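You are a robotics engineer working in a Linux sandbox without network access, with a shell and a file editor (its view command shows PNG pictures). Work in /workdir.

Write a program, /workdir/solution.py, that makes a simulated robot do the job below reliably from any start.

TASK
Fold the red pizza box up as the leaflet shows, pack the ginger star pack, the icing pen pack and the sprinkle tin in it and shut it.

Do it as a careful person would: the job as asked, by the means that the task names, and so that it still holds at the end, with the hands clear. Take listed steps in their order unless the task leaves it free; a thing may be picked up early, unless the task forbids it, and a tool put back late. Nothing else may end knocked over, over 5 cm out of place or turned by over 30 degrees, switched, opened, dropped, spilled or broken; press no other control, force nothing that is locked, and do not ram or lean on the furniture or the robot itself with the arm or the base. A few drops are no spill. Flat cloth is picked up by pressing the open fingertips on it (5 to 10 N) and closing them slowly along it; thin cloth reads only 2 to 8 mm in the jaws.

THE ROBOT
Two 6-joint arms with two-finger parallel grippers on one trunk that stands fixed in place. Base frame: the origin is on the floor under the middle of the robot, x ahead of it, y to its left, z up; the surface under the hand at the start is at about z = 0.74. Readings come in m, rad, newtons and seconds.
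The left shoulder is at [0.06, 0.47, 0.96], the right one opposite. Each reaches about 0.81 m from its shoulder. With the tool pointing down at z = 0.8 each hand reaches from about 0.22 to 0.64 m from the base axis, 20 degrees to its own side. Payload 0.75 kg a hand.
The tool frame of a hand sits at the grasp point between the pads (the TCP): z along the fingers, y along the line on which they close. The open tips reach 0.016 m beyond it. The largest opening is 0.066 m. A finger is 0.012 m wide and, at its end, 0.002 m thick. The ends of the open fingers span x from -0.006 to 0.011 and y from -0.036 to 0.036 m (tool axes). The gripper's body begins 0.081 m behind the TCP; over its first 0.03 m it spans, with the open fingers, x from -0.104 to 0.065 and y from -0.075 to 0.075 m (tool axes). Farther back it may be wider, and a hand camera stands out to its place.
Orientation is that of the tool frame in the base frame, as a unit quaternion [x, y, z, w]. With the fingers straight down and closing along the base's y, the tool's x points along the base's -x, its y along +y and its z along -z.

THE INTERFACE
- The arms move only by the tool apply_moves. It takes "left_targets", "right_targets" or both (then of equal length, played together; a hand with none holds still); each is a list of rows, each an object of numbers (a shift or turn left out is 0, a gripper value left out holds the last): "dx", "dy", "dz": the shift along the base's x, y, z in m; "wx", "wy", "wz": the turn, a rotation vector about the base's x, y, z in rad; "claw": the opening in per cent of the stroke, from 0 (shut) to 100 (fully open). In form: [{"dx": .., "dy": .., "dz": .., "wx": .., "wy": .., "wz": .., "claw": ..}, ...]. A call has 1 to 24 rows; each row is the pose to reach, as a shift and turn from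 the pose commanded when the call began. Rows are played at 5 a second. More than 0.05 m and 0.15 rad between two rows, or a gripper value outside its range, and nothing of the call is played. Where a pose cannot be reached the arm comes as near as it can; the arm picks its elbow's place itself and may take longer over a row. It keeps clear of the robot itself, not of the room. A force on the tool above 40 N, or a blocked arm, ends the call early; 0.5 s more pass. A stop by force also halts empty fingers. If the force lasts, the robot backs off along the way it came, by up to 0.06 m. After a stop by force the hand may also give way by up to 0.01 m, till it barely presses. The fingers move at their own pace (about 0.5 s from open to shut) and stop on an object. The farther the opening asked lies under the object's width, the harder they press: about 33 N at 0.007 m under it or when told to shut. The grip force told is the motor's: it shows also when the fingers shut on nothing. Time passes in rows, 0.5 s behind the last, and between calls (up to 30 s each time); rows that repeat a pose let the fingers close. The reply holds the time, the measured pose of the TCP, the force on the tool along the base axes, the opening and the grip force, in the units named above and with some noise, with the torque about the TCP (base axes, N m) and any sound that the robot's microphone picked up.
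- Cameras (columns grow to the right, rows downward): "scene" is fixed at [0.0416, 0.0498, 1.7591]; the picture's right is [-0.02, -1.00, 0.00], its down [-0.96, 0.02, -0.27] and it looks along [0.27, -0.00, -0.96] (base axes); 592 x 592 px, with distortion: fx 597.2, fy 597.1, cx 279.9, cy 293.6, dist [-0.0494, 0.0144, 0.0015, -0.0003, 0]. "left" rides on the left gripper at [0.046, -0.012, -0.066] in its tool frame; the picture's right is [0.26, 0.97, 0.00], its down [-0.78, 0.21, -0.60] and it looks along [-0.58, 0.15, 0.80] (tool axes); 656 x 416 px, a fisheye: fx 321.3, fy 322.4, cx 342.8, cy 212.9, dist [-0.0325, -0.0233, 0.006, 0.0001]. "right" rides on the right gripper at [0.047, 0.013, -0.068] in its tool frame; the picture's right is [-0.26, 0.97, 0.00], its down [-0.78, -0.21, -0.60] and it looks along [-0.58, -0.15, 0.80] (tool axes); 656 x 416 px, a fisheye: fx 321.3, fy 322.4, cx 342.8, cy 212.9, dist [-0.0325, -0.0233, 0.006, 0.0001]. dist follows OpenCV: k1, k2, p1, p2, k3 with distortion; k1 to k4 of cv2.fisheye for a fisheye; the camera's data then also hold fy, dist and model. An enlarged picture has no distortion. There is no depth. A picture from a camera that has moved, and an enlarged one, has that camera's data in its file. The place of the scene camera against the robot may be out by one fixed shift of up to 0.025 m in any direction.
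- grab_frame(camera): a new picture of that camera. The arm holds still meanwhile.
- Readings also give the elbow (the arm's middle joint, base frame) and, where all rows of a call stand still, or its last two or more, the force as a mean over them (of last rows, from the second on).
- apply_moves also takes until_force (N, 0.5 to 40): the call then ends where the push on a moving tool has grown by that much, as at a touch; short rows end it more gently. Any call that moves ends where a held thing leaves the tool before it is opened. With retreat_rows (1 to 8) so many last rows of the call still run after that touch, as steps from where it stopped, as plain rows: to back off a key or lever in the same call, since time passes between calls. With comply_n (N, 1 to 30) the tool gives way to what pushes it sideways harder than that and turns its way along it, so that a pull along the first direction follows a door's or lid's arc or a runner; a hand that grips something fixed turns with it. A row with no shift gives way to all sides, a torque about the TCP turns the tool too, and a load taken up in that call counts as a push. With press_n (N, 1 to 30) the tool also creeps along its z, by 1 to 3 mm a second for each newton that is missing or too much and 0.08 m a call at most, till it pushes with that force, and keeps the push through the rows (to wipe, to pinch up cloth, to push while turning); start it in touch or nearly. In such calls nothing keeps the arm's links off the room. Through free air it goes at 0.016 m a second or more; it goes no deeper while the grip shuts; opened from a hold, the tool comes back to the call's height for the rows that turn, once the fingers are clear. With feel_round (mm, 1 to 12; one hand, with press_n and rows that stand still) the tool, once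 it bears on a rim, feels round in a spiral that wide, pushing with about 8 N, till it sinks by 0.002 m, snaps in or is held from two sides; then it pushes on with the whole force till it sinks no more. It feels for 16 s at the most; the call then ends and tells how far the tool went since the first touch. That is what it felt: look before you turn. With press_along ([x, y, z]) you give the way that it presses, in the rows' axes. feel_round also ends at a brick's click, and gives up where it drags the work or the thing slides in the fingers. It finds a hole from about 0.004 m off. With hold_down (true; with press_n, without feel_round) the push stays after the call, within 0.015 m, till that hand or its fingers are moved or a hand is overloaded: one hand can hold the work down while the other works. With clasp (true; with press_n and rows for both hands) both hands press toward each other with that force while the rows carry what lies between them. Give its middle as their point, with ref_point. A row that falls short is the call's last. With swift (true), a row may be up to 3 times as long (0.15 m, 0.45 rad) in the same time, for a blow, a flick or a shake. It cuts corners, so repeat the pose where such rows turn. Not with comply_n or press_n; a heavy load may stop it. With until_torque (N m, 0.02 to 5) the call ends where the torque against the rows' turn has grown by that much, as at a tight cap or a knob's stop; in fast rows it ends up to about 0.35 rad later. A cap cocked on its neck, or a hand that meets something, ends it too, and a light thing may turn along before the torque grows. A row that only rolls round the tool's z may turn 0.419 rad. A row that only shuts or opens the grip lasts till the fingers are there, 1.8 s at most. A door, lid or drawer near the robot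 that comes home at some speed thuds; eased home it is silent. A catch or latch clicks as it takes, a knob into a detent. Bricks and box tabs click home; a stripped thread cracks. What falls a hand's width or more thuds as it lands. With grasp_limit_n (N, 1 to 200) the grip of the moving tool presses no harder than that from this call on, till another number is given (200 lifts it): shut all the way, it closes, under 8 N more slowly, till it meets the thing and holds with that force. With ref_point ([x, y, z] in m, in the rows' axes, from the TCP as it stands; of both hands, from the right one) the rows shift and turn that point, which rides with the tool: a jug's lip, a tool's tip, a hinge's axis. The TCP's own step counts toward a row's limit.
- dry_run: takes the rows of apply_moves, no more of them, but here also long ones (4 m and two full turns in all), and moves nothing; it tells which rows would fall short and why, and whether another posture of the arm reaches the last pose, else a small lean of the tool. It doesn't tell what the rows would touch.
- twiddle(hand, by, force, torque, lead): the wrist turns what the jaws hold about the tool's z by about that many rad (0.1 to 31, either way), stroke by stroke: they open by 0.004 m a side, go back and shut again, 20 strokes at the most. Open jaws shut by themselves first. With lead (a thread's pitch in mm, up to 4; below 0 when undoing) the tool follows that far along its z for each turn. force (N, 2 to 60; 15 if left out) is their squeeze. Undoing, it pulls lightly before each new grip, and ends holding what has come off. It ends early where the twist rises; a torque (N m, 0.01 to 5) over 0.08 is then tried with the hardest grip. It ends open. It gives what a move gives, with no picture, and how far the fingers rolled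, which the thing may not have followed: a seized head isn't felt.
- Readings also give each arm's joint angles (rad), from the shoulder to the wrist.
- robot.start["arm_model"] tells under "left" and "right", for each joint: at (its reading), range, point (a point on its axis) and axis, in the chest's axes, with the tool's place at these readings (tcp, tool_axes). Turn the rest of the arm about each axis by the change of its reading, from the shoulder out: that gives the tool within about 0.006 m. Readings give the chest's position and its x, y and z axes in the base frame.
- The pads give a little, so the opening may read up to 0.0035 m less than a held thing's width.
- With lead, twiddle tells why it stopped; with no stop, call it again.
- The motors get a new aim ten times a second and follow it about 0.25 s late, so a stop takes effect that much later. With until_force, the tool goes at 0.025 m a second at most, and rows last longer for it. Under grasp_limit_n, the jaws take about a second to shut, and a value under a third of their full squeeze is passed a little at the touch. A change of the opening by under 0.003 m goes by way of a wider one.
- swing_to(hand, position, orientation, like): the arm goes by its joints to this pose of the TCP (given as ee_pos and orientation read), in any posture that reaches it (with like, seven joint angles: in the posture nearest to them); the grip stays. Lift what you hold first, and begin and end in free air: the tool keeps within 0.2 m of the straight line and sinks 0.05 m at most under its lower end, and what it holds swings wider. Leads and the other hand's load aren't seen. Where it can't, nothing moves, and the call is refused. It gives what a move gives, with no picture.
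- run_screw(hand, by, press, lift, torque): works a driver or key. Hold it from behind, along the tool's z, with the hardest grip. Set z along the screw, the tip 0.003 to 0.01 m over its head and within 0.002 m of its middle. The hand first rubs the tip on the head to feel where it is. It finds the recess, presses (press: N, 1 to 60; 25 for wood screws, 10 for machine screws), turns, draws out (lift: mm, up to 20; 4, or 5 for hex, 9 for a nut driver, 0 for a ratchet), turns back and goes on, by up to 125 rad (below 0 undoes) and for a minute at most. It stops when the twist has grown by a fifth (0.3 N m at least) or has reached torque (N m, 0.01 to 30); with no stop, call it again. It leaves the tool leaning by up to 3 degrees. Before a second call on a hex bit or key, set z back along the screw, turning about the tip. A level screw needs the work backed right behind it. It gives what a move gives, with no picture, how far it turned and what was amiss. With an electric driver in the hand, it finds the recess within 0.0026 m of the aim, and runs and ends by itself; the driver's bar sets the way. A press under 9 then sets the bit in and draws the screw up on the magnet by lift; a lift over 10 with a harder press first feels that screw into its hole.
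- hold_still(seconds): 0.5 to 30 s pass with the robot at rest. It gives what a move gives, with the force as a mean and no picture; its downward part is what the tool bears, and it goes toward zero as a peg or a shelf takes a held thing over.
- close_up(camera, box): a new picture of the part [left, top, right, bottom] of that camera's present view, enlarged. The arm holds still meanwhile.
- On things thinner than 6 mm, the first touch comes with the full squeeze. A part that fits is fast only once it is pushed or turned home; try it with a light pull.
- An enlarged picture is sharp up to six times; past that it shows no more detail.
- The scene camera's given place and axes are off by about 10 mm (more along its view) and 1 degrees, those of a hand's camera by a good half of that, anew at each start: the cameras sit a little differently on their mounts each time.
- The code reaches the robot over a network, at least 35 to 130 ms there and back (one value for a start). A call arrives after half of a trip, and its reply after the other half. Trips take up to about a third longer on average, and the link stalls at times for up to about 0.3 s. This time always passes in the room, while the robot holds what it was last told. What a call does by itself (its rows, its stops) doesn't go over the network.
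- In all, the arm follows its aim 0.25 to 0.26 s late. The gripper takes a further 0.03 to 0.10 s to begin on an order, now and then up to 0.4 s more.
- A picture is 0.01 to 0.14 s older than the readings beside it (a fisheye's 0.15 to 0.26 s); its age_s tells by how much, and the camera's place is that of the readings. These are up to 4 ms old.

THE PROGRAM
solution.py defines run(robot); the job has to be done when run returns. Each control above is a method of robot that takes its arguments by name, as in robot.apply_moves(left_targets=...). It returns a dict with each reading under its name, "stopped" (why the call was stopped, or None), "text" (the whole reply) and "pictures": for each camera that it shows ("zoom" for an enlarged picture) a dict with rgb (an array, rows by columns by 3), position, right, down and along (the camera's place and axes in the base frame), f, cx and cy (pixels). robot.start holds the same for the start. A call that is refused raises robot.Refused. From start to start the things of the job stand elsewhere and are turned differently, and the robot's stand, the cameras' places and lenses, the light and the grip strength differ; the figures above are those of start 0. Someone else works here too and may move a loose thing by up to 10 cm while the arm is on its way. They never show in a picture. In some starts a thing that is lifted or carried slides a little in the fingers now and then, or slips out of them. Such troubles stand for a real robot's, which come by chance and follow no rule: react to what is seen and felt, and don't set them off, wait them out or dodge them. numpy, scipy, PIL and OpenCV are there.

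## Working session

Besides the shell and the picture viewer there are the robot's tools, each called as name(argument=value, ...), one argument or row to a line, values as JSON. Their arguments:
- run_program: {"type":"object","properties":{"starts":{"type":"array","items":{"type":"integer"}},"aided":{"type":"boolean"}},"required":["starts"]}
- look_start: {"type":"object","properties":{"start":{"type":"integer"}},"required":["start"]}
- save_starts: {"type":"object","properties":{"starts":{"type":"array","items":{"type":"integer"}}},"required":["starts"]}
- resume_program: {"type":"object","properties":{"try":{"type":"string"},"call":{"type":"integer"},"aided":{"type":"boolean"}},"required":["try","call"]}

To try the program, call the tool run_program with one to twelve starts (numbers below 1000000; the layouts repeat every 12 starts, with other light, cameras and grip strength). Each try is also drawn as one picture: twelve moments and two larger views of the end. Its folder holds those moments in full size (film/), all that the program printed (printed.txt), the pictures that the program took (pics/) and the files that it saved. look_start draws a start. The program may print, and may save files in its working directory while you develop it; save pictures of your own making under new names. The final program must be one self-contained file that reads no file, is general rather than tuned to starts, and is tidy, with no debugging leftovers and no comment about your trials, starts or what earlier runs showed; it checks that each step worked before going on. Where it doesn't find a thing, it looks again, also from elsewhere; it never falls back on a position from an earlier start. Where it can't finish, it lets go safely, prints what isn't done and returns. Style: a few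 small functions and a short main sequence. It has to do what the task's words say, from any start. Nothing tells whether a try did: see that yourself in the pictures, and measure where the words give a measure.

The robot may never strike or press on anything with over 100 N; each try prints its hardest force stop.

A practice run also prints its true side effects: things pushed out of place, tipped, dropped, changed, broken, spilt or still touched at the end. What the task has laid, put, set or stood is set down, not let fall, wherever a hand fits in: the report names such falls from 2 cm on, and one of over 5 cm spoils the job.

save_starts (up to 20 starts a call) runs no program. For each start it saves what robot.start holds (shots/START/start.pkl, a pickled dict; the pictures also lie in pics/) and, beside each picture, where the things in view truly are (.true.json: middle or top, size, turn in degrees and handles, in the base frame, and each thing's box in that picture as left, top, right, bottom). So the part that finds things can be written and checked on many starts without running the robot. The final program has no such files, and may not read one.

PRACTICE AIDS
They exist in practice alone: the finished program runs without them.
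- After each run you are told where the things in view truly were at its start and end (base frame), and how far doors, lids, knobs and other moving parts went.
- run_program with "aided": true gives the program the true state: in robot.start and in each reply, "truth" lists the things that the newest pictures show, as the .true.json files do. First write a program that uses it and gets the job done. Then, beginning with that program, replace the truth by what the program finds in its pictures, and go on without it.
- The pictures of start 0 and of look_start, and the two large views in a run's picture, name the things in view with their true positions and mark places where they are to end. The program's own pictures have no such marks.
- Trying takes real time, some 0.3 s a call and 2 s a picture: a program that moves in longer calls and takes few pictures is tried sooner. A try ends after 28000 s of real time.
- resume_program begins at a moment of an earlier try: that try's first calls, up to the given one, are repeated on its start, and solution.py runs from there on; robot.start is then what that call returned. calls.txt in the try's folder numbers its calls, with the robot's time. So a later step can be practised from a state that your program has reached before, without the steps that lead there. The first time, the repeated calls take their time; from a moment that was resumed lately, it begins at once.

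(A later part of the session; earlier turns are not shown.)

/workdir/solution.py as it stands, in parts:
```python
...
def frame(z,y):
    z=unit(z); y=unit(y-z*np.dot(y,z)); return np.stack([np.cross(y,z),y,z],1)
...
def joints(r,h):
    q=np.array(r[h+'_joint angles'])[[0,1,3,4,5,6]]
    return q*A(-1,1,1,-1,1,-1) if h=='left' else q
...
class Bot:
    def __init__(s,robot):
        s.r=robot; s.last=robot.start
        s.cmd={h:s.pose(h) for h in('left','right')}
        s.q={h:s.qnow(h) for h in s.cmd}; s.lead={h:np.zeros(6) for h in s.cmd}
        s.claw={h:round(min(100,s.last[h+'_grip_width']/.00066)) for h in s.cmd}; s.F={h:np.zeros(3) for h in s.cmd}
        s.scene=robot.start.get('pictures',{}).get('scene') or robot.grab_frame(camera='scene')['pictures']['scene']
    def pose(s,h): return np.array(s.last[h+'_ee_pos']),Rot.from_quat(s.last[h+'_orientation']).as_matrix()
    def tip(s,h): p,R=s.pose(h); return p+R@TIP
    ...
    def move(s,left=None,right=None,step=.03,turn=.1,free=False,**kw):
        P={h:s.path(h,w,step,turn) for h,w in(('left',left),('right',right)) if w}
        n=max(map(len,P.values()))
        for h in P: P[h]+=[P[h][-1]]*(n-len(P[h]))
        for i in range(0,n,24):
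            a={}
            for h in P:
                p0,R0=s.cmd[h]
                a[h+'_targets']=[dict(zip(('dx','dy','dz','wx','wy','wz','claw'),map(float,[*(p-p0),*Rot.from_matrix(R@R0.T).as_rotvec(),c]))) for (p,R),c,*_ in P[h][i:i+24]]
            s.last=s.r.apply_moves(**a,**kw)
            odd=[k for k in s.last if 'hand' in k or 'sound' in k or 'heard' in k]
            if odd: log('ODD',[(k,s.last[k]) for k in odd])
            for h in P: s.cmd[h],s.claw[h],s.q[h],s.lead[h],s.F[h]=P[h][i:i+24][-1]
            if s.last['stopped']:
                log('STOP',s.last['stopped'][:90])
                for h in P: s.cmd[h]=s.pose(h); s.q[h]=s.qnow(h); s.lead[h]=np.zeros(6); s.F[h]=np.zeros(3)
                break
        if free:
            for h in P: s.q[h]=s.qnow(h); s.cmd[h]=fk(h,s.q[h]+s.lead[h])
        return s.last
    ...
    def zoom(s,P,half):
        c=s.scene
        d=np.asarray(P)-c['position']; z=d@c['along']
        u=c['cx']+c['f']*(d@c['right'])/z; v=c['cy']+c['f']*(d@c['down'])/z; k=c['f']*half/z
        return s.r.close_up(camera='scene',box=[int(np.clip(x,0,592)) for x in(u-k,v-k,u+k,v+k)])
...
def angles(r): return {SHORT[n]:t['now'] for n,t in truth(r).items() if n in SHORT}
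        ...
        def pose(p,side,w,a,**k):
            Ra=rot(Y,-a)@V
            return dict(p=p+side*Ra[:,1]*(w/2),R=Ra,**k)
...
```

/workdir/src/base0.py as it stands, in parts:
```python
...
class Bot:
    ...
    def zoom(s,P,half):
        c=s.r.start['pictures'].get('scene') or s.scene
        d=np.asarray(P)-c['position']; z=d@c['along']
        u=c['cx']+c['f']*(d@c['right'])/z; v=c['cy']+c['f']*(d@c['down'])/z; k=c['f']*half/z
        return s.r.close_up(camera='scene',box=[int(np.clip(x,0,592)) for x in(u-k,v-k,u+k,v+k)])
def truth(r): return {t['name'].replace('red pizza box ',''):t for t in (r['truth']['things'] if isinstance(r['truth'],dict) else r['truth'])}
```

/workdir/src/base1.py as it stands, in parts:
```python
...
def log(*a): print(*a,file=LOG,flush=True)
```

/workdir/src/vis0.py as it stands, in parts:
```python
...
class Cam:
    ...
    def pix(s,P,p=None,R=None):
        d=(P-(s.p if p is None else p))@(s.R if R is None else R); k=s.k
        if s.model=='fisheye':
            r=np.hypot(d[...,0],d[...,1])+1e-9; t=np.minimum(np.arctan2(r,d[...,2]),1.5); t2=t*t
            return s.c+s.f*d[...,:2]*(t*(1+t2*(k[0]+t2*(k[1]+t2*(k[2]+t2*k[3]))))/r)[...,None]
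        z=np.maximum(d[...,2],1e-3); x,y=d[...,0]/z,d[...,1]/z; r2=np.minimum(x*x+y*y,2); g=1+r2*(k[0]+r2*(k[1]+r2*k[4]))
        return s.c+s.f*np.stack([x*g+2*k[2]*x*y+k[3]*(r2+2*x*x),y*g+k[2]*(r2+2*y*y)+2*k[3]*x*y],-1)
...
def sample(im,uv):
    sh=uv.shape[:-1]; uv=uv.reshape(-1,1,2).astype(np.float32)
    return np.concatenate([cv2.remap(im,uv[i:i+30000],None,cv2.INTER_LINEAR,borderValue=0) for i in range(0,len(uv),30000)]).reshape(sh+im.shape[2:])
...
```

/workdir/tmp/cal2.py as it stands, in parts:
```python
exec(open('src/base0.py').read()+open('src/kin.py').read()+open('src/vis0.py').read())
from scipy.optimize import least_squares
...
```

View /workdir/tmp/m.png

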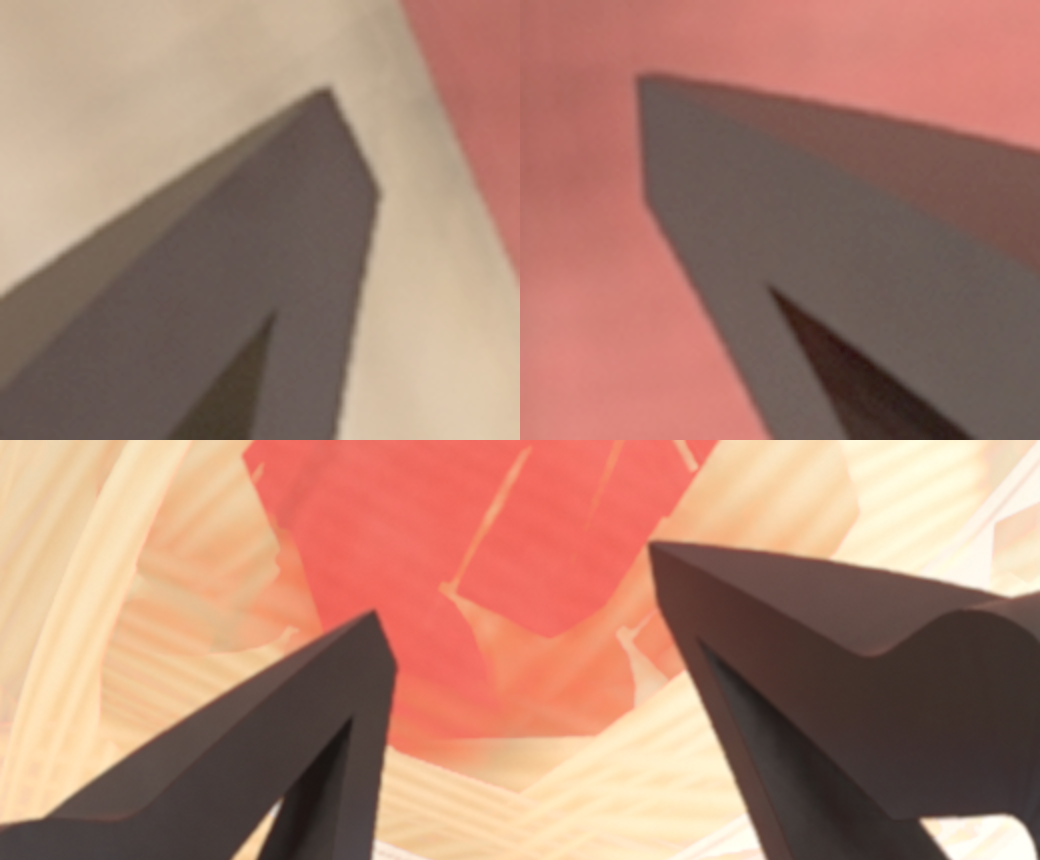

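```bash
cd /workdir; cat > tmp/lay.py <<'EOF'
exec(open('src/base0.py').read()+open('src/kin.py').read()+open('src/vis0.py').read())
import pickle,json,glob
tiles=[]
for s in range(12):
    st=pickle.load(open(f'shots/{s}/start.pkl','rb')); T={}
    for f in glob.glob(f'shots/{s}/pics/*.true.json'):
        j=json.load(open(f)); j=j['things'] if isinstance(j,dict) and 'things' in j else j
        for t in j: T[t['name']]=t
    print(s,*[(n[:4],np.round(T[n]['centre'][:2],2).tolist(),T[n].get('yaw')) for n in('red pizza box','leaflet','ginger star pack','icing pen pack','sprinkle tin') if n in T],np.round(st['left_ee_pos'],2),np.round(st['right_ee_pos'],2))
    cam=Cam(st['pictures']['scene']); xs=np.arange(1.0,-.05,-.004); ys=np.arange(.6,-.85,-.004)
    P=np.stack(np.broadcast_arrays(xs[:,None],ys[None],.74),-1)
    im=sample(cam.rgb,cam.pix(P)).copy()
    for y in(.47,-.47): cv2.circle(im,(int((.6-y)/.004),int((1-.06)/.004)),int(.565/.004),(0,255,0),1)
    cv2.line(im,(0,int((1-.177)/.004)),(400,int((1-.177)/.004)),(0,0,255),1)
    cv2.putText(im,str(s),(5,20),0,.7,(255,255,0),2); tiles.append(im)
cv2.imwrite('tmp/m.png',np.vstack([np.hstack(tiles[i:i+4]) for i in(0,4,8)])[...,::-1])
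EOF
python3 tmp/lay.py
```

```text
0 ('red ', [0.32, -0.04], -179.0) ('ging', [0.55, 0.28], -11.0) ('icin', [0.32, 0.28], -98.0) ('spri', [0.23, 0.23], -39.0) [0.46 0.36 1.03] [ 0.35 -0.02  0.99]
1 ('red ', [0.4, -0.02], -171.0) ('ging', [0.61, 0.36], 110.0) ('icin', [0.49, 0.36], -100.0) ('spri', [0.31, 0.25], 58.0) [0.36 0.34 0.99] [0.29 0.01 0.94]
2 ('red ', [0.4, -0.04], -159.0) ('ging', [0.54, 0.25], 81.0) ('icin', [0.45, 0.25], -88.0) ('spri', [0.37, 0.25], 172.0) [0.37 0.36 1.05] [ 0.35 -0.04  1.01]
3 ('red ', [0.38, -0.04], -149.0) ('ging', [0.55, 0.27], -147.0) ('icin', [0.41, 0.32], -27.0) ('spri', [0.29, 0.27], 170.0) [0.37 0.29 0.97] [ 0.29 -0.01  1.06]
4 ('red ', [0.5, -0.03], -179.0) ('ging', [0.56, 0.31], -33.0) ('icin', [0.38, 0.37], 95.0) ('spri', [0.35, 0.21], -160.0) [0.41 0.35 0.97] [ 0.28 -0.05  1.05]
5 ('red ', [0.44, -0.08], 159.0) ('ging', [0.56, 0.37], 36.0) ('icin', [0.33, 0.37], 20.0) ('spri', [0.51, 0.26], -82.0) [0.38 0.31 1.05] [ 0.28 -0.05  0.94]
6 ('red ', [0.46, -0.01], 158.0) ('ging', [0.6, 0.33], 57.0) ('icin', [0.46, 0.3], 149.0) ('spri', [0.34, 0.28], 26.0) [0.34 0.4  1.04] [ 0.35 -0.04  0.98]
7 ('red ', [0.45, -0.07], 169.0) ('ging', [0.69, 0.25], 75.0) ('icin', [0.54, 0.27], -53.0) ('spri', [0.38, 0.27], -17.0) [0.34 0.24 1.03] [ 0.34 -0.08  1.01]
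8 ('red ', [0.42, -0.31], 130.0) ('leaf', [0.53, -0.53], -137.0) ('ging', [0.63, -0.08], 172.0) ('icin', [0.44, -0.07], 125.0) ('spri', [0.51, -0.02], 161.0) [0.35 0.06 0.99] [ 0.43 -0.4   1.06]
9 ('red ', [0.42, 0.0], -177.0) ('ging', [0.59, 0.3], -8.0) ('icin', [0.44, 0.3], -64.0) ('spri', [0.33, 0.26], -107.0) [0.4  0.32 0.98] [ 0.35 -0.06  0.97]
10 ('red ', [0.4, -0.05], -174.0) ('ging', [0.54, 0.25], 175.0) ('icin', [0.41, 0.27], -91.0) ('spri', [0.32, 0.23], 15.0) [0.35 0.36 1.07] [ 0.35 -0.04  0.97]
11 ('red ', [0.36, -0.06], -143.0) ('ging', [0.56, 0.25], -143.0) ('icin', [0.36, 0.27], -69.0) ('spri', [0.26, 0.28], -70.0) [0.34 0.24 1.04] [ 0.34 -0.07  1.01]
```

View /workdir/tmp/m.png

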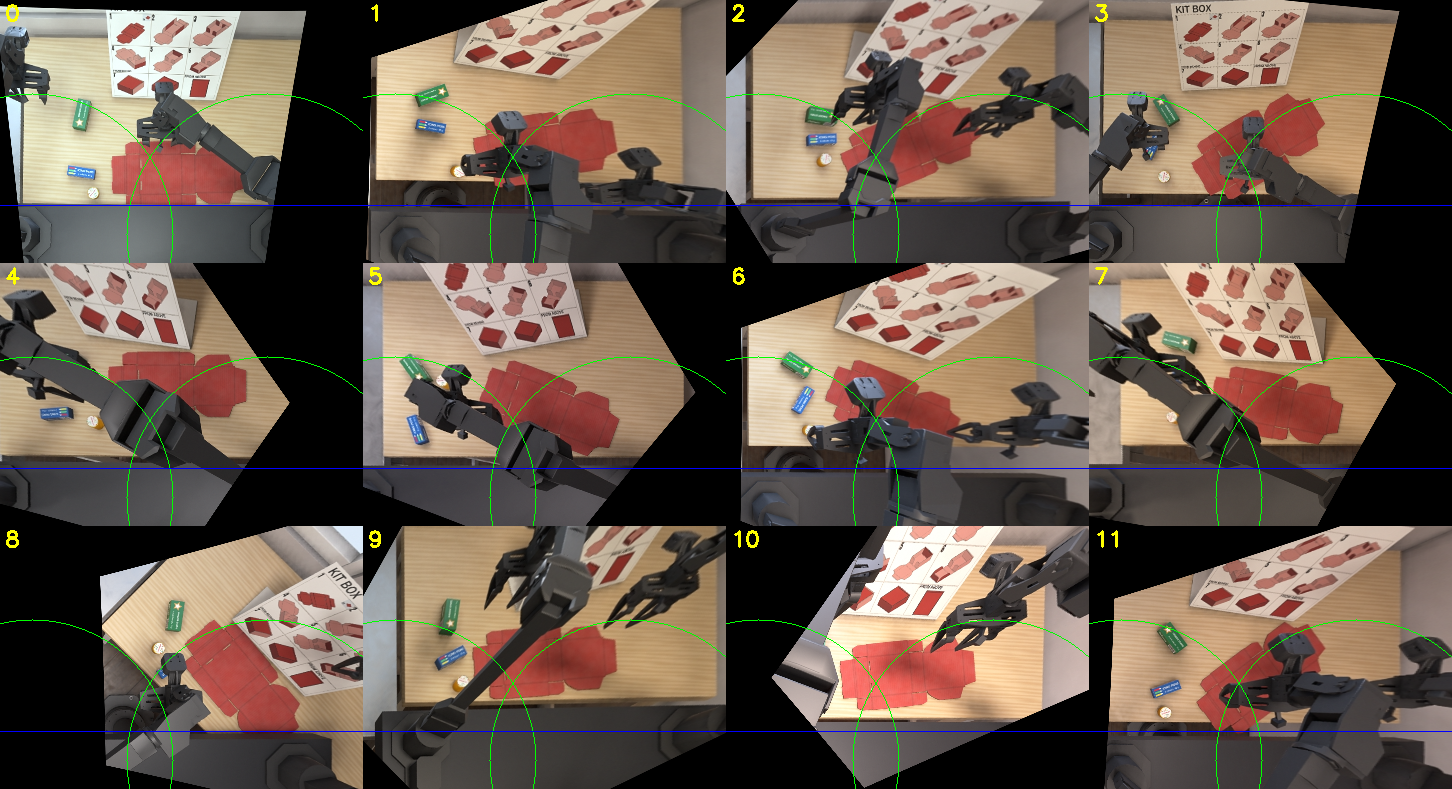

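```bash
cd /workdir
mkdir -p parts; cat > parts/a_head.py <<'EOF'
"""Fold the red pizza box, pack the three things into it and shut it."""
from dataclasses import dataclass, field, replace

import cv2
import numpy as np
from scipy.optimize import least_squares
from scipy.spatial.transform import Rotation

TABLE, CARD, JAWS = 0.74, 0.003, 0.066
EX, EY, EZ = np.eye(3)


class Failed(Exception):
    """A step could not be done."""


def vec(*values):
    return np.array(values, float)


def mm(*values):
    return vec(*values) / 1000


def unit(v):
    return v / np.linalg.norm(v, axis=-1, keepdims=True)


def rotation(v):
    return cv2.Rodrigues(np.asarray(v, float))[0]


def turn(axis, degrees):
    return rotation(axis * np.radians(degrees))


def rotvec(matrix):
    return Rotation.from_matrix(matrix).as_rotvec()


def axes(z, y):
    """The orientation with this z axis whose y axis is as near to y as can be."""
    z = unit(z)
    y = unit(y - z * (y @ z))
    return np.stack([np.cross(y, z), y, z], 1)

EOF
cat > parts/b_arm.py <<'EOF'

# ---------------------------------------------------------------- the arms

UPPER_ARM, FOREARM, HAND = vec(0.05955, 0, 0.3), 0.3, 0.2
JOINT_LOW, JOINT_HIGH = vec(-3.0, -1.7, 0.3, -3.0, -1.75, -3.0), vec(3.0, 1.17, 3.0, 3.0, 2.1, 3.0)
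JOINT_SLACK = vec(6, 13, 13, 6, 5, 6) / 1000
JOINT_STIFFNESS = vec(100, 240, 240, 30, 70, 15)
TIP = mm(2.5, 0, 14)


def forward(q):
    """TCP, tool axes and joint axes (points, directions), from the shoulder."""
    base = rotation(EZ * q[0])
    elbow = base @ rotation(EY * q[1]) @ UPPER_ARM
    fore = base @ rotation(EY * (q[1] + q[2]))
    wrist = elbow + FOREARM * fore[:, 2]
    rolled = fore @ rotation(EZ * q[3])
    tool = rolled @ rotation(EY * q[4]) @ rotation(EZ * q[5])
    points = np.array([EZ * 0, EZ * 0, elbow, wrist, wrist, wrist])
    directions = np.array([EZ, base[:, 1], base[:, 1], fore[:, 2], rolled[:, 1], tool[:, 2]])
    return wrist + HAND * tool[:, 2], tool, points, directions


def inverse(tcp, tool):
    """Joint angles for a TCP pose given from the shoulder, or None."""
    wrist, upper = tcp - HAND * tool[:, 2], np.linalg.norm(UPPER_ARM)
    cosine = (wrist @ wrist - upper ** 2 - FOREARM ** 2) / (2 * upper * FOREARM)
    if abs(cosine) >= 1:
        return None
    bend, crook = np.arccos(cosine), np.arctan2(UPPER_ARM[0], UPPER_ARM[2])
    swing = np.arctan2(wrist[1], wrist[0])
    lift = np.arctan2(np.hypot(*wrist[:2]), wrist[2]) - np.arctan2(FOREARM * np.sin(bend), upper + FOREARM * cosine)
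    rest = (rotation(EZ * swing) @ rotation(EY * (lift + bend))).T @ tool
    return vec(swing, lift - crook, bend + crook, np.arctan2(rest[1, 2], rest[0, 2]),
               np.arccos(np.clip(rest[2, 2], -1, 1)), np.arctan2(rest[2, 1], -rest[2, 0]))


@dataclass
class Aim:
    """A pose of the hand: `point` is the fingertip on the tool's +y or -y side (finger = 1, -1)
    or the middle between the tips (0), and `push` is the force to exert there."""
    point: np.ndarray
    tool: np.ndarray
    gap: float = JAWS
    finger: int = 0
    push: np.ndarray = field(default_factory=lambda: np.zeros(3))
    squeeze: float = 0.0
    rows: int = 1

    def tip(self, finger=0):
        return self.point + self.tool[:, 1] * (finger - self.finger) * self.gap / 2

    def shifted(self, by, **changes):
        return replace(self, point=self.point + by, **changes)


def between(start, end):
    """The aims, one a row, that lead from one aim to another."""
    point, twist = start.tip(end.finger), rotvec(end.tool @ start.tool.T)
    need = max(np.linalg.norm(end.point - point) / 0.025, np.linalg.norm(twist) / 0.09)
    rows = max(end.rows, int(np.ceil(need + np.linalg.norm(end.push - start.push) / 12)))
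    return [Aim(point + (end.point - point) * t, rotation(twist * t) @ start.tool,
                start.gap + (end.gap - start.gap) * t, end.finger, start.push + (end.push - start.push) * t,
                start.squeeze + (end.squeeze - start.squeeze) * t) for t in np.arange(1, rows + 1) / rows]


class Arm:
    """One arm with its camera. `error` holds the joints' offsets and the shifts and turns of
    the shoulder and of the camera's mount."""

    def __init__(self, robot, name):
        self.robot, self.name, self.side = robot, name, 1 if name == "left" else -1
        self.shoulder = vec(0.06, 0.47 * self.side, 0.96)
        self.error, self.mask = np.zeros(18), None
        self.reading, picture = robot.start, robot.start["pictures"][name]
        tcp, tool = self.read_pose()
        self.mount = tool.T @ (picture["position"] - tcp), tool.T @ picture_axes(picture)
        self.bias = np.zeros(6)
        self.restart()

    def read_pose(self):
        return vec(*self.reading[self.name + "_ee_pos"]), \
            Rotation.from_quat(self.reading[self.name + "_orientation"]).as_matrix()

    def read_joints(self):
        tcp, tool = self.read_pose()
        q = inverse(tcp - self.shoulder, tool)
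        if q is None:
            q = vec(*self.reading[self.name + "_joint angles"])[[0, 1, 3, 4, 5, 6]]
            q[[0, 3, 5]] *= -self.side
        return q

    def gap(self):
        return self.reading[self.name + "_grip_width"]

    def true_pose(self, q, error=None):
        error = self.error if error is None else error
        tcp, tool = forward(q + error[:6])[:2]
        lean = rotation(error[9:12])
        return self.shoulder + error[6:9] + lean @ tcp, lean @ tool

    def camera(self, q, error=None):
        error = self.error if error is None else error
        tcp, tool = self.true_pose(q, error)
        return tcp + tool @ (self.mount[0] + error[12:15]), tool @ rotation(error[15:]) @ self.mount[1]

    def now(self):
        tcp, tool = self.true_pose(self.read_joints())
        return Aim(tcp + tool @ TIP, tool, min(self.gap(), JAWS))

    def joints(self, aim):
        """The joint readings at which the hand truly is at this aim, or None."""
        back = rotation(-self.error[9:12])
        q = inverse(back @ (aim.tip() - aim.tool @ TIP - self.shoulder - self.error[6:9]), back @ aim.tool)
        return None if q is None else q - self.error[:6]

    def restart(self):
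        """Take the measured pose as the commanded one, as the robot does after a stop."""
        self.command, self.aim = self.read_pose(), self.now()
        self.q, self.lead = self.read_joints(), np.zeros(6)

    def next_command(self, aim):
        """The pose to command: ahead of the aim by the joints' friction and their give under the push."""
        q = self.joints(aim)
        if q is None:
            raise Failed(f"the {self.name} arm cannot reach {aim.point.round(3)}")
        self.lead, self.q = np.clip(self.lead + 6 * (q - self.q), -JOINT_SLACK, JOINT_SLACK), q
        points, directions = forward(q)[2:]
        torque = np.cross(directions, aim.point - self.shoulder - points) @ aim.push
        tcp, tool = forward(q + self.lead + self.bias + torque / JOINT_STIFFNESS)[:2]
        return tcp + self.shoulder, tool

    def move(self, *aims):
        """Pass through the aims. False if the robot stopped on the way."""
        path = [step for start, end in zip((self.aim,) + aims, aims) for step in between(start, end)]
        for first in range(0, len(path), 24):
            rows, (start, start_tool) = [], self.command
            for self.aim in path[first:first + 24]:
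                self.command = tcp, tool = self.next_command(self.aim)
                claw = np.clip(100 * (self.aim.gap - self.aim.squeeze) / JAWS, 0, 100)
                values = [*(tcp - start), *rotvec(tool @ start_tool.T), claw]
                rows.append(dict(zip(("dx", "dy", "dz", "wx", "wy", "wz", "claw"), map(float, values))))
            self.reading = self.robot.apply_moves(**{self.name + "_targets": rows})
            if self.reading["stopped"] or any("out of reach" in key for key in self.reading):
                self.restart()
                return False
        return True

    def settle(self, aim, tolerance=0.001):
        """Go to an aim in free air and trim away what the soft joints leave over."""
        for _ in range(4):
            if not self.move(aim):
                return False
            q = self.read_joints()
            miss = self.q - q
            self.bias, self.q = np.clip(self.bias + miss, -0.02, 0.02), q
            now = self.now()
            if np.linalg.norm(now.point - aim.tip()) < tolerance and np.abs(miss).max() < 6 * tolerance:
                break
        return True

    def look(self):
        picture = self.robot.grab_frame(camera=self.name)["pictures"][self.name]
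        return View(picture, self, self.read_joints())

EOF
cat > parts/c_box.py <<'EOF'

# ---------------------------------------------------------------- the box
# Blank coordinates in mm: x across the box, y toward its front wall, the origin in the middle of its floor.

class Panel:
    """A convex piece of card that turns about a crease of its parent."""

    def __init__(self, parent, corners, pivot=(0, 0), axis=(0, 0)):
        self.parent, self.pivot, self.axis = parent, mm(*pivot, 0), vec(*axis, 0)
        self.corners = np.array([mm(x, y, 0) for x, y in corners])
        sides = np.roll(self.corners, -1, 0) - self.corners
        outward = unit(np.cross(sides, EZ))
        outward *= np.sign(outward[0] @ (self.corners[0] - self.corners.mean(0)))
        self.planes = np.vstack([EZ, -EZ, outward])
        self.offsets = np.r_[CARD / 2, CARD / 2, (outward * self.corners).sum(1)]
        rim = [(corner + side * (i + 0.5) / count, out) for corner, side, out in zip(self.corners, sides, outward)
               for count in [int(np.linalg.norm(side) / 0.004)] for i in range(count)]
        self.rim, self.rim_normals = np.array(rim).transpose(1, 0, 2)


def cut_blank():
    def across(*half):
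        return list(half) + [(-x, y) for x, y in half[::-1]]

    panels = {
        "floor": Panel(None, across((81.5, 86.6), (81.5, -86.5))),
        "front": Panel("floor", across((83, 139.5), (83, 94), (81.5, 86.6)), (0, 86.6), (1, 0)),
        "top": Panel("front", across((78.6, 146.6), (79, 139.5)), (0, 139.5), (1, 0)),
        "inner": Panel("top", across((75.2, 196.3), (78.6, 146.6)), (0, 146.6), (1, 0)),
        "back": Panel("floor", across((81.5, -86.5), (81.5, -139.5)), (0, -86.5), (-1, 0)),
        "lid": Panel("back", across((77.3, -139.5), (77.3, -302.7)), (0, -139.5), (-1, 0)),
        "flap": Panel("lid", across((72, -302.7), (60, -347)), (0, -302.7), (-1, 0))}
    for s in (1, -1):
        def own(*corners):
            return [(s * x, y) for x, y in corners]

        side = ("side", s)
        panels[side] = Panel("floor", own((81.5, 83.2), (134.7, 83.2), (134.7, -83.2), (81.5, -83.2)),
                             (81.5 * s, 0), (0, -s))
        for e in (1, -1):
            ear = own((84.3, 83.2 * e), (84.3, 142.3 * e), (122.5, 142.3 * e), (132.8, 122 * e), (132.8, 83.2 * e))
            panels["ear", s, e] = Panel(side, ear, (0, 83.2 * e), (e, 0))
        wing = own((77.3, -146.5), (85, -148.5), (94.5, -155), (101.5, -162.5), (112, -178.5), (121.3, -195),
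                   (121.3, -277.5), (77.3, -296))
        panels["wing", s] = Panel("lid", wing, (77.3 * s, 0), (0, -s))
        panels["tab", s] = Panel("inner", own((27, 196.3), (30, 199.6), (60.7, 199.6), (63.3, 196.3)))
    return panels


PANELS = cut_blank()


@dataclass
class Box:
    """Where the floor lies (x, y, yaw) and how far each crease is folded (degrees)."""
    pose: np.ndarray
    angles: dict = field(default_factory=dict)

    def frames(self):
        """For each panel, the turn and shift from blank coordinates to the base frame."""
        out = {"floor": (rotation(EZ * self.pose[2]), vec(*self.pose[:2], TABLE + CARD / 2))}
        for name, panel in list(PANELS.items())[1:]:
            spin, shift = out[panel.parent]
            fold = turn(panel.axis, self.angles.get(name, 0))
            out[name] = spin @ fold, shift + spin @ (panel.pivot - fold @ panel.pivot)
        return out

    def way(self, x, y, z=0):
        return rotation(EZ * self.pose[2]) @ vec(x, y, z)

    def at(self, x, y, z=0):
        """The point x, y mm from the floor's middle and z mm over the table."""
        return vec(*self.pose[:2], TABLE) + self.way(x, y, z) / 1000


def cast(frames, eye, points):
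    """For the rays from the eye through the points: the first panel met (-1 for none) and whether on a red face."""
    nearest, which, face = np.full(len(points), np.inf), np.full(len(points), -1), np.zeros(len(points), bool)
    for index, (name, panel) in enumerate(PANELS.items()):
        spin, shift = frames[name]
        planes = panel.planes @ spin.T
        rate = (points - eye) @ planes.T + 1e-12
        reach = (panel.offsets - planes @ (eye - shift)) / rate
        entries = np.where(rate < 0, reach, -np.inf)
        entry = entries.max(1)
        hit = (entry < np.where(rate > 0, reach, np.inf).min(1)) & (entry > 0) & (entry < nearest)
        nearest[hit], which[hit], face[hit] = entry[hit], index, entries.argmax(1)[hit] < 2
    return which, face

EOF
cat > parts/d_see.py <<'EOF'

# ---------------------------------------------------------------- seeing

def picture_axes(picture):
    left, _, right = np.linalg.svd(np.array([picture["right"], picture["down"], picture["along"]], float).T)
    return left @ right


def sample(image, pixels):
    flat = pixels.reshape(-1, 1, 2).astype(np.float32)
    parts = [cv2.remap(image, flat[i:i + 30000], None, cv2.INTER_LINEAR) for i in range(0, len(flat), 30000)]
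    return np.concatenate(parts).reshape(pixels.shape[:-1] + image.shape[2:])


class View:
    """A picture of a hand's fisheye camera and the joint readings at which it was taken."""

    def __init__(self, picture, arm, q):
        self.arm, self.q, self.rgb = arm, q, np.asarray(picture["rgb"])
        self.focal, self.centre = vec(picture["f"], picture["fy"]), vec(picture["cx"], picture["cy"])
        self.lens = np.r_[np.asarray(picture["dist"], float)[3::-1], 1]
        smooth = cv2.GaussianBlur(self.rgb.astype(np.float32), (0, 0), 0.7)
        self.redness = smooth @ vec(1, -2, 1).astype(np.float32) / (smooth.sum(-1) + 20)

    def camera(self):
        return self.arm.camera(self.q)

    def project(self, points, camera=None):
        eye, spin = camera or self.camera()
        local = (points - eye) @ spin
        off = np.hypot(local[..., 0], local[..., 1]) + 1e-9
        angle = np.minimum(np.arctan2(off, local[..., 2]), 1.5)
        return self.centre + self.focal * local[..., :2] * (angle * np.polyval(self.lens, angle ** 2) / off)[..., None]

    def sees(self, pixels):
        return sample(self.arm.mask, pixels) > 0.99

    def normals(self, points, along, outward, camera=None):
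        """Pixels of edge points, their outward normals in the picture, and pixels per metre outward."""
        pixels = self.project(points, camera)
        tangent = self.project(points + along * 1e-4, camera) - pixels + 1e-12
        normals = unit(tangent @ np.array([[0, 1], [-1, 0]]))
        scale = ((self.project(points + outward * 1e-4, camera) - pixels) * normals).sum(1) / 1e-4
        return pixels, normals * np.where(scale < 0, -1, 1)[:, None], np.abs(scale) + 1e-6


def find_steps(image, pixels, normals, reach):
    """Where the image drops most steeply along each normal, and by how much."""
    offsets = np.arange(-reach - 1.5, reach + 1.6, 0.5)
    profile = sample(image, pixels[:, None] + normals[:, None] * offsets[:, None])
    drop = profile[:, :-4] - profile[:, 4:]
    best, each = drop[:, 1:-1].argmax(1) + 1, np.arange(len(pixels))
    before, peak, after = (drop[each, best + k] for k in (-1, 0, 1))
    shift = np.clip((after - before) / (2 * np.maximum(2 * peak - before - after, 1e-6)), -1, 1)
    return pixels + normals * (offsets[best + 2] + shift / 2)[:, None], peak


class Edges:
    """The rims of the box that a view should show as red against not red, and where it does show them."""

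    def __init__(self, view, box, reach):
        self.view, self.pieces = view, []
        frames, eye = box.frames(), view.camera()[0]
        local, owner, points, along, outward = [], [], [], [], []
        for index, (name, panel) in enumerate(PANELS.items()):
            spin, shift = frames[name]
            local.append(panel.rim + EZ * np.sign(spin[:, 2] @ (eye - spin @ panel.rim[0] - shift)) * CARD / 2)
            owner.append(np.full(len(panel.rim), index))
            points.append(local[-1] @ spin.T + shift)
            outward.append(panel.rim_normals @ spin.T)
            along.append(np.cross(outward[-1], spin[:, 2]))
        local, owner, points, along, outward = map(np.concatenate, (local, owner, points, along, outward))
        pixels, normals, scale = view.normals(points, along, outward)
        step = outward * (2 / scale)[:, None]
        which, face = cast(frames, eye, points - step)
        shown = (which == owner) & face & ~cast(frames, eye, points + step)[1] & view.sees(pixels)
        found, drop = find_steps(view.redness, pixels, normals, reach)
        good = shown & (drop > 0.05) & view.sees(found)
        self.expected = np.bincount(owner[shown], minlength=len(PANELS))
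        self.local, self.owner, self.found, self.normals = local[good], owner[good], found[good], normals[good]

    def misses(self, frames, camera):
        """How many pixels each rim point lies from the edge found for it."""
        spins, shifts = (np.array(part)[self.owner] for part in zip(*frames.values()))
        points = np.einsum("nij,nj->ni", spins, self.local) + shifts
        return ((self.view.project(points, camera) - self.found) * self.normals).sum(1)

EOF
cat > mk.sh <<'EOF'
#!/bin/bash
# ./mk.sh            final program
# ./mk.sh exp.py     parts + debugging helpers + experiment
cd /workdir
if [ -z "$1" ]; then cat parts/[a-z]_*.py > solution.py; else cat parts/[a-y]_*.py src/dbg.py "$1" > solution.py; fi
EOF
chmod +x mk.sh
python3 - <<'EOF'
import pickle,json
st=pickle.load(open('/workdir/shots/3/start.pkl','rb'))
print([k for k in st]); print({k:(v if k!='rgb' else v.shape) for k,v in st['pictures']['right'].items()})
EOF
```

```text
['stopped', 'text', 'time_s', 'left_ee_pos', 'left_orientation', 'left_ft_force', 'left_ft_torque', 'left_grip_width', 'left_gripper_force', 'left_joint angles', 'left_elbow', 'right_ee_pos', 'right_orientation', 'right_ft_force', 'right_ft_torque', 'right_grip_width', 'right_gripper_force', 'right_joint angles', 'right_elbow', 'chest position', 'chest axes', 'pictures', 'arm_model']
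{'position': array([0.2405, 0.0072, 1.1264]), 'right': array([ 0.2481,  0.9684, -0.0229]), 'down': array([ 0.7841, -0.1869,  0.5918]), 'along': array([ 0.5689, -0.1649, -0.8057]), 'f': 321.3, 'cx': 342.8, 'cy': 212.9, 'fy': 322.4, 'dist': array([-0.0325, -0.0233,  0.006 ,  0.0001]), 'model': 'fisheye', 'age_s': 0.192, 'rgb': (416, 656, 3)}
```

```bash
cd /workdir; cat > tmp/fing.py <<'EOF'
import pickle,glob,sys
exec(''.join(open(f).read() for f in sorted(glob.glob('parts/[a-d]_*.py'))))
np.set_printoptions(precision=2,suppress=True,linewidth=200)
class R: pass
def outline(s,sh):
    xa,xb,zt,t,ax,ay,cx=sh; g=33
    P=[];T=[];N=[]
    for a,b,n,out in(((xa,g+t,zt),(xa+ax*25,g+t+ay*25,zt-25),12,(1,1,0)),((xa,g,zt),(xb,g,zt),8,(0,-1,1)),((xb,g,zt),(xb-cx*35,g,zt-35),14,(-1,0,0))):
        a,b,out=[vec(*v)*vec(1,s,1) for v in(a,b,out)]
        for k in np.linspace(.15,.9,n): P.append((a+(b-a)*k)/1e3);T.append(unit(b-a));N.append(out)
    return np.array(P),np.array(T),np.array(N)
sh=vec(8.5,-3.5,15,1.5,.2,.35,.2)
V=[]
for f in sorted(glob.glob('shots/*/start.pkl')):
    r=R(); r.start=pickle.load(open(f,'rb'))
    for h in('left','right'):
        a=Arm(r,h); v=View(r.start['pictures'][h],a,None); v.dark=-np.log(cv2.GaussianBlur(v.rgb.max(-1).astype(np.float32),(0,0),.7)+40); v.x=np.zeros(6); v.name=f.split('/')[1]+h[0]; V.append(v)
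def cam(v,x): return v.arm.mount[0]+x[:3],rotation(x[3:])@v.arm.mount[1]
for v in V:
    tg=[];PP=[]
    for s in(1,-1):
        P,T,N=outline(s,sh); u,n,_=v.normals(P,T,N,cam(v,v.x))
        S=np.mgrid[-50:51:2,-50:51:2].reshape(2,-1).T
        sc=np.clip(sample(v.dark,u-3*n+S[:,None])-sample(v.dark,u+3*n+S[:,None]),-.3,.3).mean(1)
        tg.append(u[12:20].mean(0)+S[sc.argmax()]); PP.append(P[12:20].mean(0))
    o=least_squares(lambda x: np.r_[(v.project(np.array(PP),cam(v,x))-tg).ravel()/2,x[:3]/.005,x[3:]/.01],v.x,x_scale=.01); v.x=o.x
def match(v,W):
    P,T,N=map(np.concatenate,zip(outline(1,sh),outline(-1,sh))); u,v.n,_=v.normals(P,T,N,cam(v,v.x)); v.f,d=find_steps(v.dark,u,v.n,W); v.ok=d>.12
def miss(v,x,P): return ((v.project(P,cam(v,x))-v.f)*v.n).sum(1)[v.ok]
for it,W in enumerate((14,12,8,8,5,5,4,3,3,3,3,3)):
    P=np.concatenate([outline(1,sh)[0],outline(-1,sh)[0]]); H=np.diag(1/vec(3,3,1,1,.3,.3,.3)**2); g=-H@(sh-vec(8.5,-3.5,15,1.5,.2,.35,.2)); 
    for v in V:
        match(v,W); fs=max(.5,W/5)
        o=least_squares(lambda x: np.r_[miss(v,x,P),x[:3]/.005,x[3:]/.008],v.x,x_scale=.01,loss='soft_l1',f_scale=fs); v.x=o.x
        r0=miss(v,v.x,P); v.m=np.median(abs(r0)); w=1/(1+(r0/fs/2)**2)
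        if v.ok.sum()<50: continue
        Js=np.array([(miss(v,v.x,np.concatenate([outline(1,sh+d)[0],outline(-1,sh+d)[0]]))-r0)/1e-3 for d in np.eye(7)*1e-3]).T
        Jx=np.array([(miss(v,v.x+d,P)-r0)/1e-6 for d in np.eye(6)*1e-6]).T
        Pr=np.diag(1/vec(.005,.005,.005,.008,.008,.008)**2); Hx=np.linalg.inv(Jx.T@(Jx*w[:,None])+Pr); B=Js.T@(Jx*w[:,None])
        H+=Js.T@(Js*w[:,None])-B@Hx@B.T; g-=Js.T@(w*r0)-B@Hx@(Jx.T@(w*r0)+Pr@v.x)
    sh=sh+np.linalg.solve(H,g); print(W,sh,np.median([v.m for v in V]))
print(np.sqrt(np.diag(np.linalg.inv(H))))
for v in V: print(v.name,v.ok.sum(),'%.2f'%v.m,(v.x*1e3).round(1),end=' | ' if v.arm.side>0 else '\n')
EOF
python3 tmp/fing.py
```

```text
14 [ 8.77 -2.44 16.31 -3.01  0.24  0.31  0.17] 1.4346586747707437
12 [ 8.37 -2.55 16.37 -2.81  0.25  0.3   0.18] 0.19206393852517656
8 [ 8.3  -2.56 16.37 -2.63  0.25  0.31  0.18] 0.15887730579850512
8 [ 8.29 -2.59 16.36 -2.57  0.25  0.31  0.17] 0.17396456795071974
5 [ 8.3  -2.58 16.36 -2.57  0.25  0.31  0.17] 0.1584297477740761
5 [ 8.29 -2.58 16.36 -2.55  0.25  0.31  0.17] 0.15877026948361808
4 [ 8.3  -2.58 16.36 -2.56  0.25  0.31  0.17] 0.15845931525569062
3 [ 8.31 -2.57 16.36 -2.58  0.25  0.31  0.18] 0.15199675697480125
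3 [ 8.3  -2.57 16.36 -2.57  0.25  0.31  0.17] 0.14868150264226856
3 [ 8.3  -2.57 16.36 -2.55  0.25  0.31  0.18] 0.1533060362663882
3 [ 8.3  -2.57 16.36 -2.55  0.25  0.31  0.18] 0.15434344201674677
3 [ 8.3  -2.57 16.36 -2.54  0.25  0.31  0.18] 0.15649233020328407
[0.79 0.78 0.64 0.39 0.01 0.02 0.  ]
0l 67 0.29 [  4.6  -0.5 -14.2  24.   15.7  -1. ] | 0r 67 0.10 [-4.1 -5.8  6.  -5.7  0.3  0.4]
1l 67 0.13 [ 2.2  1.9 -8.3 15.9 10.   5.6] | 1r 67 0.22 [  3.7   2.3  -9.6 -28.1  -1.   -5.1]
10l 67 0.13 [ -7.6   1.2   8.   40.2 -10.4  -6.4] | 10r 67 0.26 [ -8.5  -3.7   0.9 -23.8  -5.6 -11.6]
11l 67 0.16 [ 1.1  0.9 -4.8 19.1 -1.1 -4.1] | 11r 67 0.14 [  3.1  -1.2 -10.8 -13.6   2.6  -0.8]
12l 67 0.18 [ -8.2   0.    2.8  33.6 -16.6  19. ] | 12r 67 0.12 [ -4.4  -3.8   4.7 -12.8  -4.3   3. ]
13l 67 0.19 [-3.1  4.3 -5.4 21.4 -2.   0.2] | 13r 67 0.14 [ -0.9   1.1   1.3 -24.9  -4.9  -9.4]
2l 68 0.17 [-3.1  6.5  0.4 13.  -5.2 -3. ] | 2r 67 0.16 [ -1.7   3.    1.8 -26.9  -3.3  -5.7]
20l 66 0.19 [ 5.4  1.8 -8.3 11.6  1.6  3.1] | 20r 67 0.12 [  3.5  -3.   -1.3 -29.5   1.5  -3.8]
24l 66 0.45 [ 1.8  0.2  7.5 27.7 11.2  2.6] | 24r 67 0.11 [  8.9   1.3 -10.1 -31.3   2.1  -7.1]
3l 67 0.19 [ 2.4  1.   4.5 21.4  1.3 -3.7] | 3r 67 0.12 [  4.5  -1.9   0.7 -29.4   6.    4.7]
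32l 66 0.11 [-1.4  2.5 -2.8  8.9  3.1  2.5] | 32r 67 0.14 [ 11.4  -4.5 -12.4 -19.4  14.6   8.6]
4l 67 0.20 [-1.8 -2.5 -5.2 35.9 -5.1  8.2] | 4r 67 0.12 [ -0.8  -2.6  -2.1 -22.3  -1.   -7.8]
44l 59 0.18 [ -3.8  -1.9  13.7  15.8   5.7 -39.6] | 44r 67 0.22 [ -0.3  -2.8   6.5 -21.8  -5.1  -2.8]
5l 67 0.23 [-5.7  4.3  9.7  9.6 -3.3 -1.2] | 5r 67 0.10 [  4.1  -0.6  -9.9 -26.9   4.3  -3.5]
6l 67 0.16 [-2.2  0.6 -0.  17.  12.5 13.2] | 6r 67 0.17 [  9.3   2.8 -15.2 -32.2   0.6  -1.1]
7l 67 0.20 [ -6.3   0.4   9.9  31.4 -10.4   3.6] | 7r 67 0.10 [  3.7   1.1  -4.8 -43.3   3.6   0.8]
8l 66 0.14 [ 4.8 -2.3 -4.  32.6  4.3  7.9] | 8r 65 0.16 [ -5.   -3.8   9.  -21.  -13.3  -0.6]
9l 67 0.13 [ 1.8  0.4 -4.4 18.2  2.6  8.5] | 9r 67 0.14 [ -7.6  -1.2   5.7 -29.7  -2.5   0.5]
```

```bash
cd /workdir; python3 - <<'EOF'
s=open('tmp/fing.py').read()
s=s.replace("xa,xb,zt,t,ax,ay,cx=sh; g=33","xa,xb,zt,t,ax,ay,cx,g,cy,xo,zb=sh")
s=s.replace("((xa,g+t,zt),(xa+ax*25,g+t+ay*25,zt-25),12,(1,1,0)),((xa,g,zt),(xb,g,zt),8,(0,-1,1)),((xb,g,zt),(xb-cx*35,g,zt-35),14,(-1,0,0))","((xa,g+t,zt),(xa+ax*25,g+t+ay*25,zt-25),12,(1,1,0)),((xa,g,zt),(xb,g+xo,zt+zb),8,(0,-1,1)),((xb,g+xo,zt+zb),(xb-cx*35,g+xo+cy*35,zt+zb-35),14,(-1,0,0))")
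s=s.replace("vec(8.5,-3.5,15,1.5,.2,.35,.2)","vec(8.3,-2.6,16,1,.2,.3,.18,33,0,0,0)").replace("vec(3,3,1,1,.3,.3,.3)","vec(3,3,2,2,.3,.3,.3,2,.2,1,1)").replace("np.eye(7)","np.eye(11)")
s=s.replace("for v in V: print(","print(np.mean([v.x*vec(1,v.arm.side,1,v.arm.side,1,v.arm.side) for v in V],0)*1e3,np.std([v.x*vec(1,v.arm.side,1,v.arm.side,1,v.arm.side) for v in V],0)*1e3)\nfor v in V[:8]: print(")
open('tmp/fing.py','w').write(s)
EOF
python3 tmp/fing.py | tail -9
```

```text
3 [ 9.42  0.5  12.06  1.4   0.21  0.41  0.35 30.88  0.09 -0.15 -0.28] 0.09574285661984447
3 [ 9.43  0.51 12.05  1.4   0.21  0.41  0.35 30.88  0.09 -0.15 -0.28] 0.08670793448624442
3 [ 9.42  0.5  12.06  1.4   0.21  0.41  0.35 30.88  0.09 -0.15 -0.28] 0.09137232774184635
[1.04 1.17 1.62 0.55 0.01 0.02 0.01 0.65 0.   0.11 0.27]
[-0.34 -0.28  0.68  0.17  0.17 -1.61] [5.19 2.77 6.9  5.12 5.55 8.52]
0l 68 0.15 [  4.7  -2.1 -11.4   0.    7.7  -3.3] | 0r 68 0.08 [-4.5 -5.   6.9  8.4  4.1  2.4]
1l 68 0.09 [ 2.   1.  -6.3 -0.4  8.   4.9] | 1r 68 0.10 [ 3.3  4.2 -6.9  0.8 -2.6 -1.4]
10l 68 0.13 [ -8.3  -0.8   9.2   8.9  -4.6 -13.4] | 10r 68 0.09 [-9.  -2.3  2.  -4.4 -1.6 -7.2]
11l 68 0.12 [ 0.9 -0.5 -2.7 -3.6 -3.3 -6. ] | 11r 68 0.08 [ 2.8  0.1 -8.5  6.1  0.3  0.6]
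```

```bash
cd /workdir; cat > tmp/fing2.py <<'EOF'
src=open('tmp/fing.py').read()
exec(src[:src.index('sh=vec(8.3')])
sh0=vec(9.42,.5,12.06,1.4,.21,.41,.35,30.88,.09,-.15,-.28)
def cam(v,x): return v.arm.mount[0]+x[:3],rotation(x[3:])@v.arm.mount[1]
def shape(k,g,v,dg=0):
    # scale about the mean camera
    s=sh0.copy(); s[[0,1]]=47+(s[[0,1]]-47)*k; s[2]=-68+(s[2]+68)*k; s[3]*=k; s[7]=s[7]*k+dg; return s
for N in(0,10):
  T,lg=pickle.load(open(f'runs/006_start{N}/log.pkl','rb')); r=R(); r.start=pickle.load(open(f'shots/{N}/start.pkl','rb'))
  for h in('left','right'):
    a=Arm(r,h); E=[e for e in lg if 'pic' in e and e['h']==h]; w=np.array([e['r'][h+'_grip_width'] for e in E]); print(N,h,w.mean(),w.std(),r.start[h+'_grip_width'])
    pic=dict(E[0]['pic']); pic['rgb']=np.max([e['pic']['rgb'] for e in E],0)
    vs=[View(r.start['pictures'][h],a,None),View(pic,a,None)]; dg=[0,(w.mean()-.066)*500]
    for v in vs: v.dark=-np.log(cv2.GaussianBlur(v.rgb.max(-1).astype(np.float32),(0,0),.7)+40)
    tg=[];PP=[];x=np.zeros(7)
    for v,d in zip(vs,dg):
      for s in(1,-1):
        P,T,Nn=outline(s,shape(1,0,v,d)); u,n,_=v.normals(P,T,Nn,cam(v,x[:6]))
        S=np.mgrid[-50:51:2,-50:51:2].reshape(2,-1).T
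        sc=np.clip(sample(v.dark,u-3*n+S[:,None])-sample(v.dark,u+3*n+S[:,None]),-.3,.3).mean(1)
        tg.append(u[12:20].mean(0)+S[sc.argmax()]); PP.append(P[12:20].mean(0))
    x[:6]=least_squares(lambda x: np.r_[(v.project(np.array(PP),cam(v,x))-tg).ravel()/2,x[:3]/.005,x[3:]/.01],x[:6],x_scale=.01).x
    out=lambda x,d: list(map(np.concatenate,zip(*[outline(s,shape(1+x[6],0,v,d)) for s in(1,-1)])))
    for W in(10,6,4,3,3):
        for v,d in zip(vs,dg):
            u,v.n,_=v.normals(*out(x,d),cam(v,x[:6])); v.f,dd=find_steps(v.dark,u,v.n,W); v.ok=dd>.12
        o=least_squares(lambda x: np.r_[np.concatenate([((v.project(out(x,d)[0],cam(v,x[:6]))-v.f)*v.n).sum(1)[v.ok] for v,d in zip(vs,dg)]),x[:3]/.02,x[3:6]/.02],x,x_scale=.01,loss='soft_l1',f_scale=.5); x=o.x
    print('  ',x*1e3,np.median(abs(o.fun)),shape(1+x[6],0,v))
EOF
python3 tmp/fing2.py
```

```text
0 left 0.0399 0.0 0.0658
   [  4.35  -3.48 -12.47  -1.8   15.86  -4.79  77.71] 0.21055858320867712 [ 6.5  -3.11 18.28  1.51  0.21  0.41  0.35 33.28  0.09 -0.15 -0.28]
0 right 0.03980000000000001 6.938893903907228e-18 0.0662
   [-5.25 -4.13  7.22  9.76 10.18  3.75 84.98] 0.1480309610552593 [ 6.23 -3.45 18.86  1.52  0.21  0.41  0.35 33.5   0.09 -0.15 -0.28]
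10 left 0.039999999999999994 6.938893903907228e-18 0.0657
   [ -9.06  -1.52   9.66  12.14  -1.42 -12.35  73.15] 0.12729923617064715 [ 6.67 -2.9  17.92  1.5   0.21  0.41  0.35 33.14  0.09 -0.15 -0.28]
10 right 0.04020000000000001 6.938893903907228e-18 0.0659
   [-9.72 -2.19  2.   -9.45  0.12 -9.32 68.46] 0.15057639375979548 [ 6.85 -2.68 17.54  1.5   0.21  0.41  0.35 32.99  0.09 -0.15 -0.28]
```

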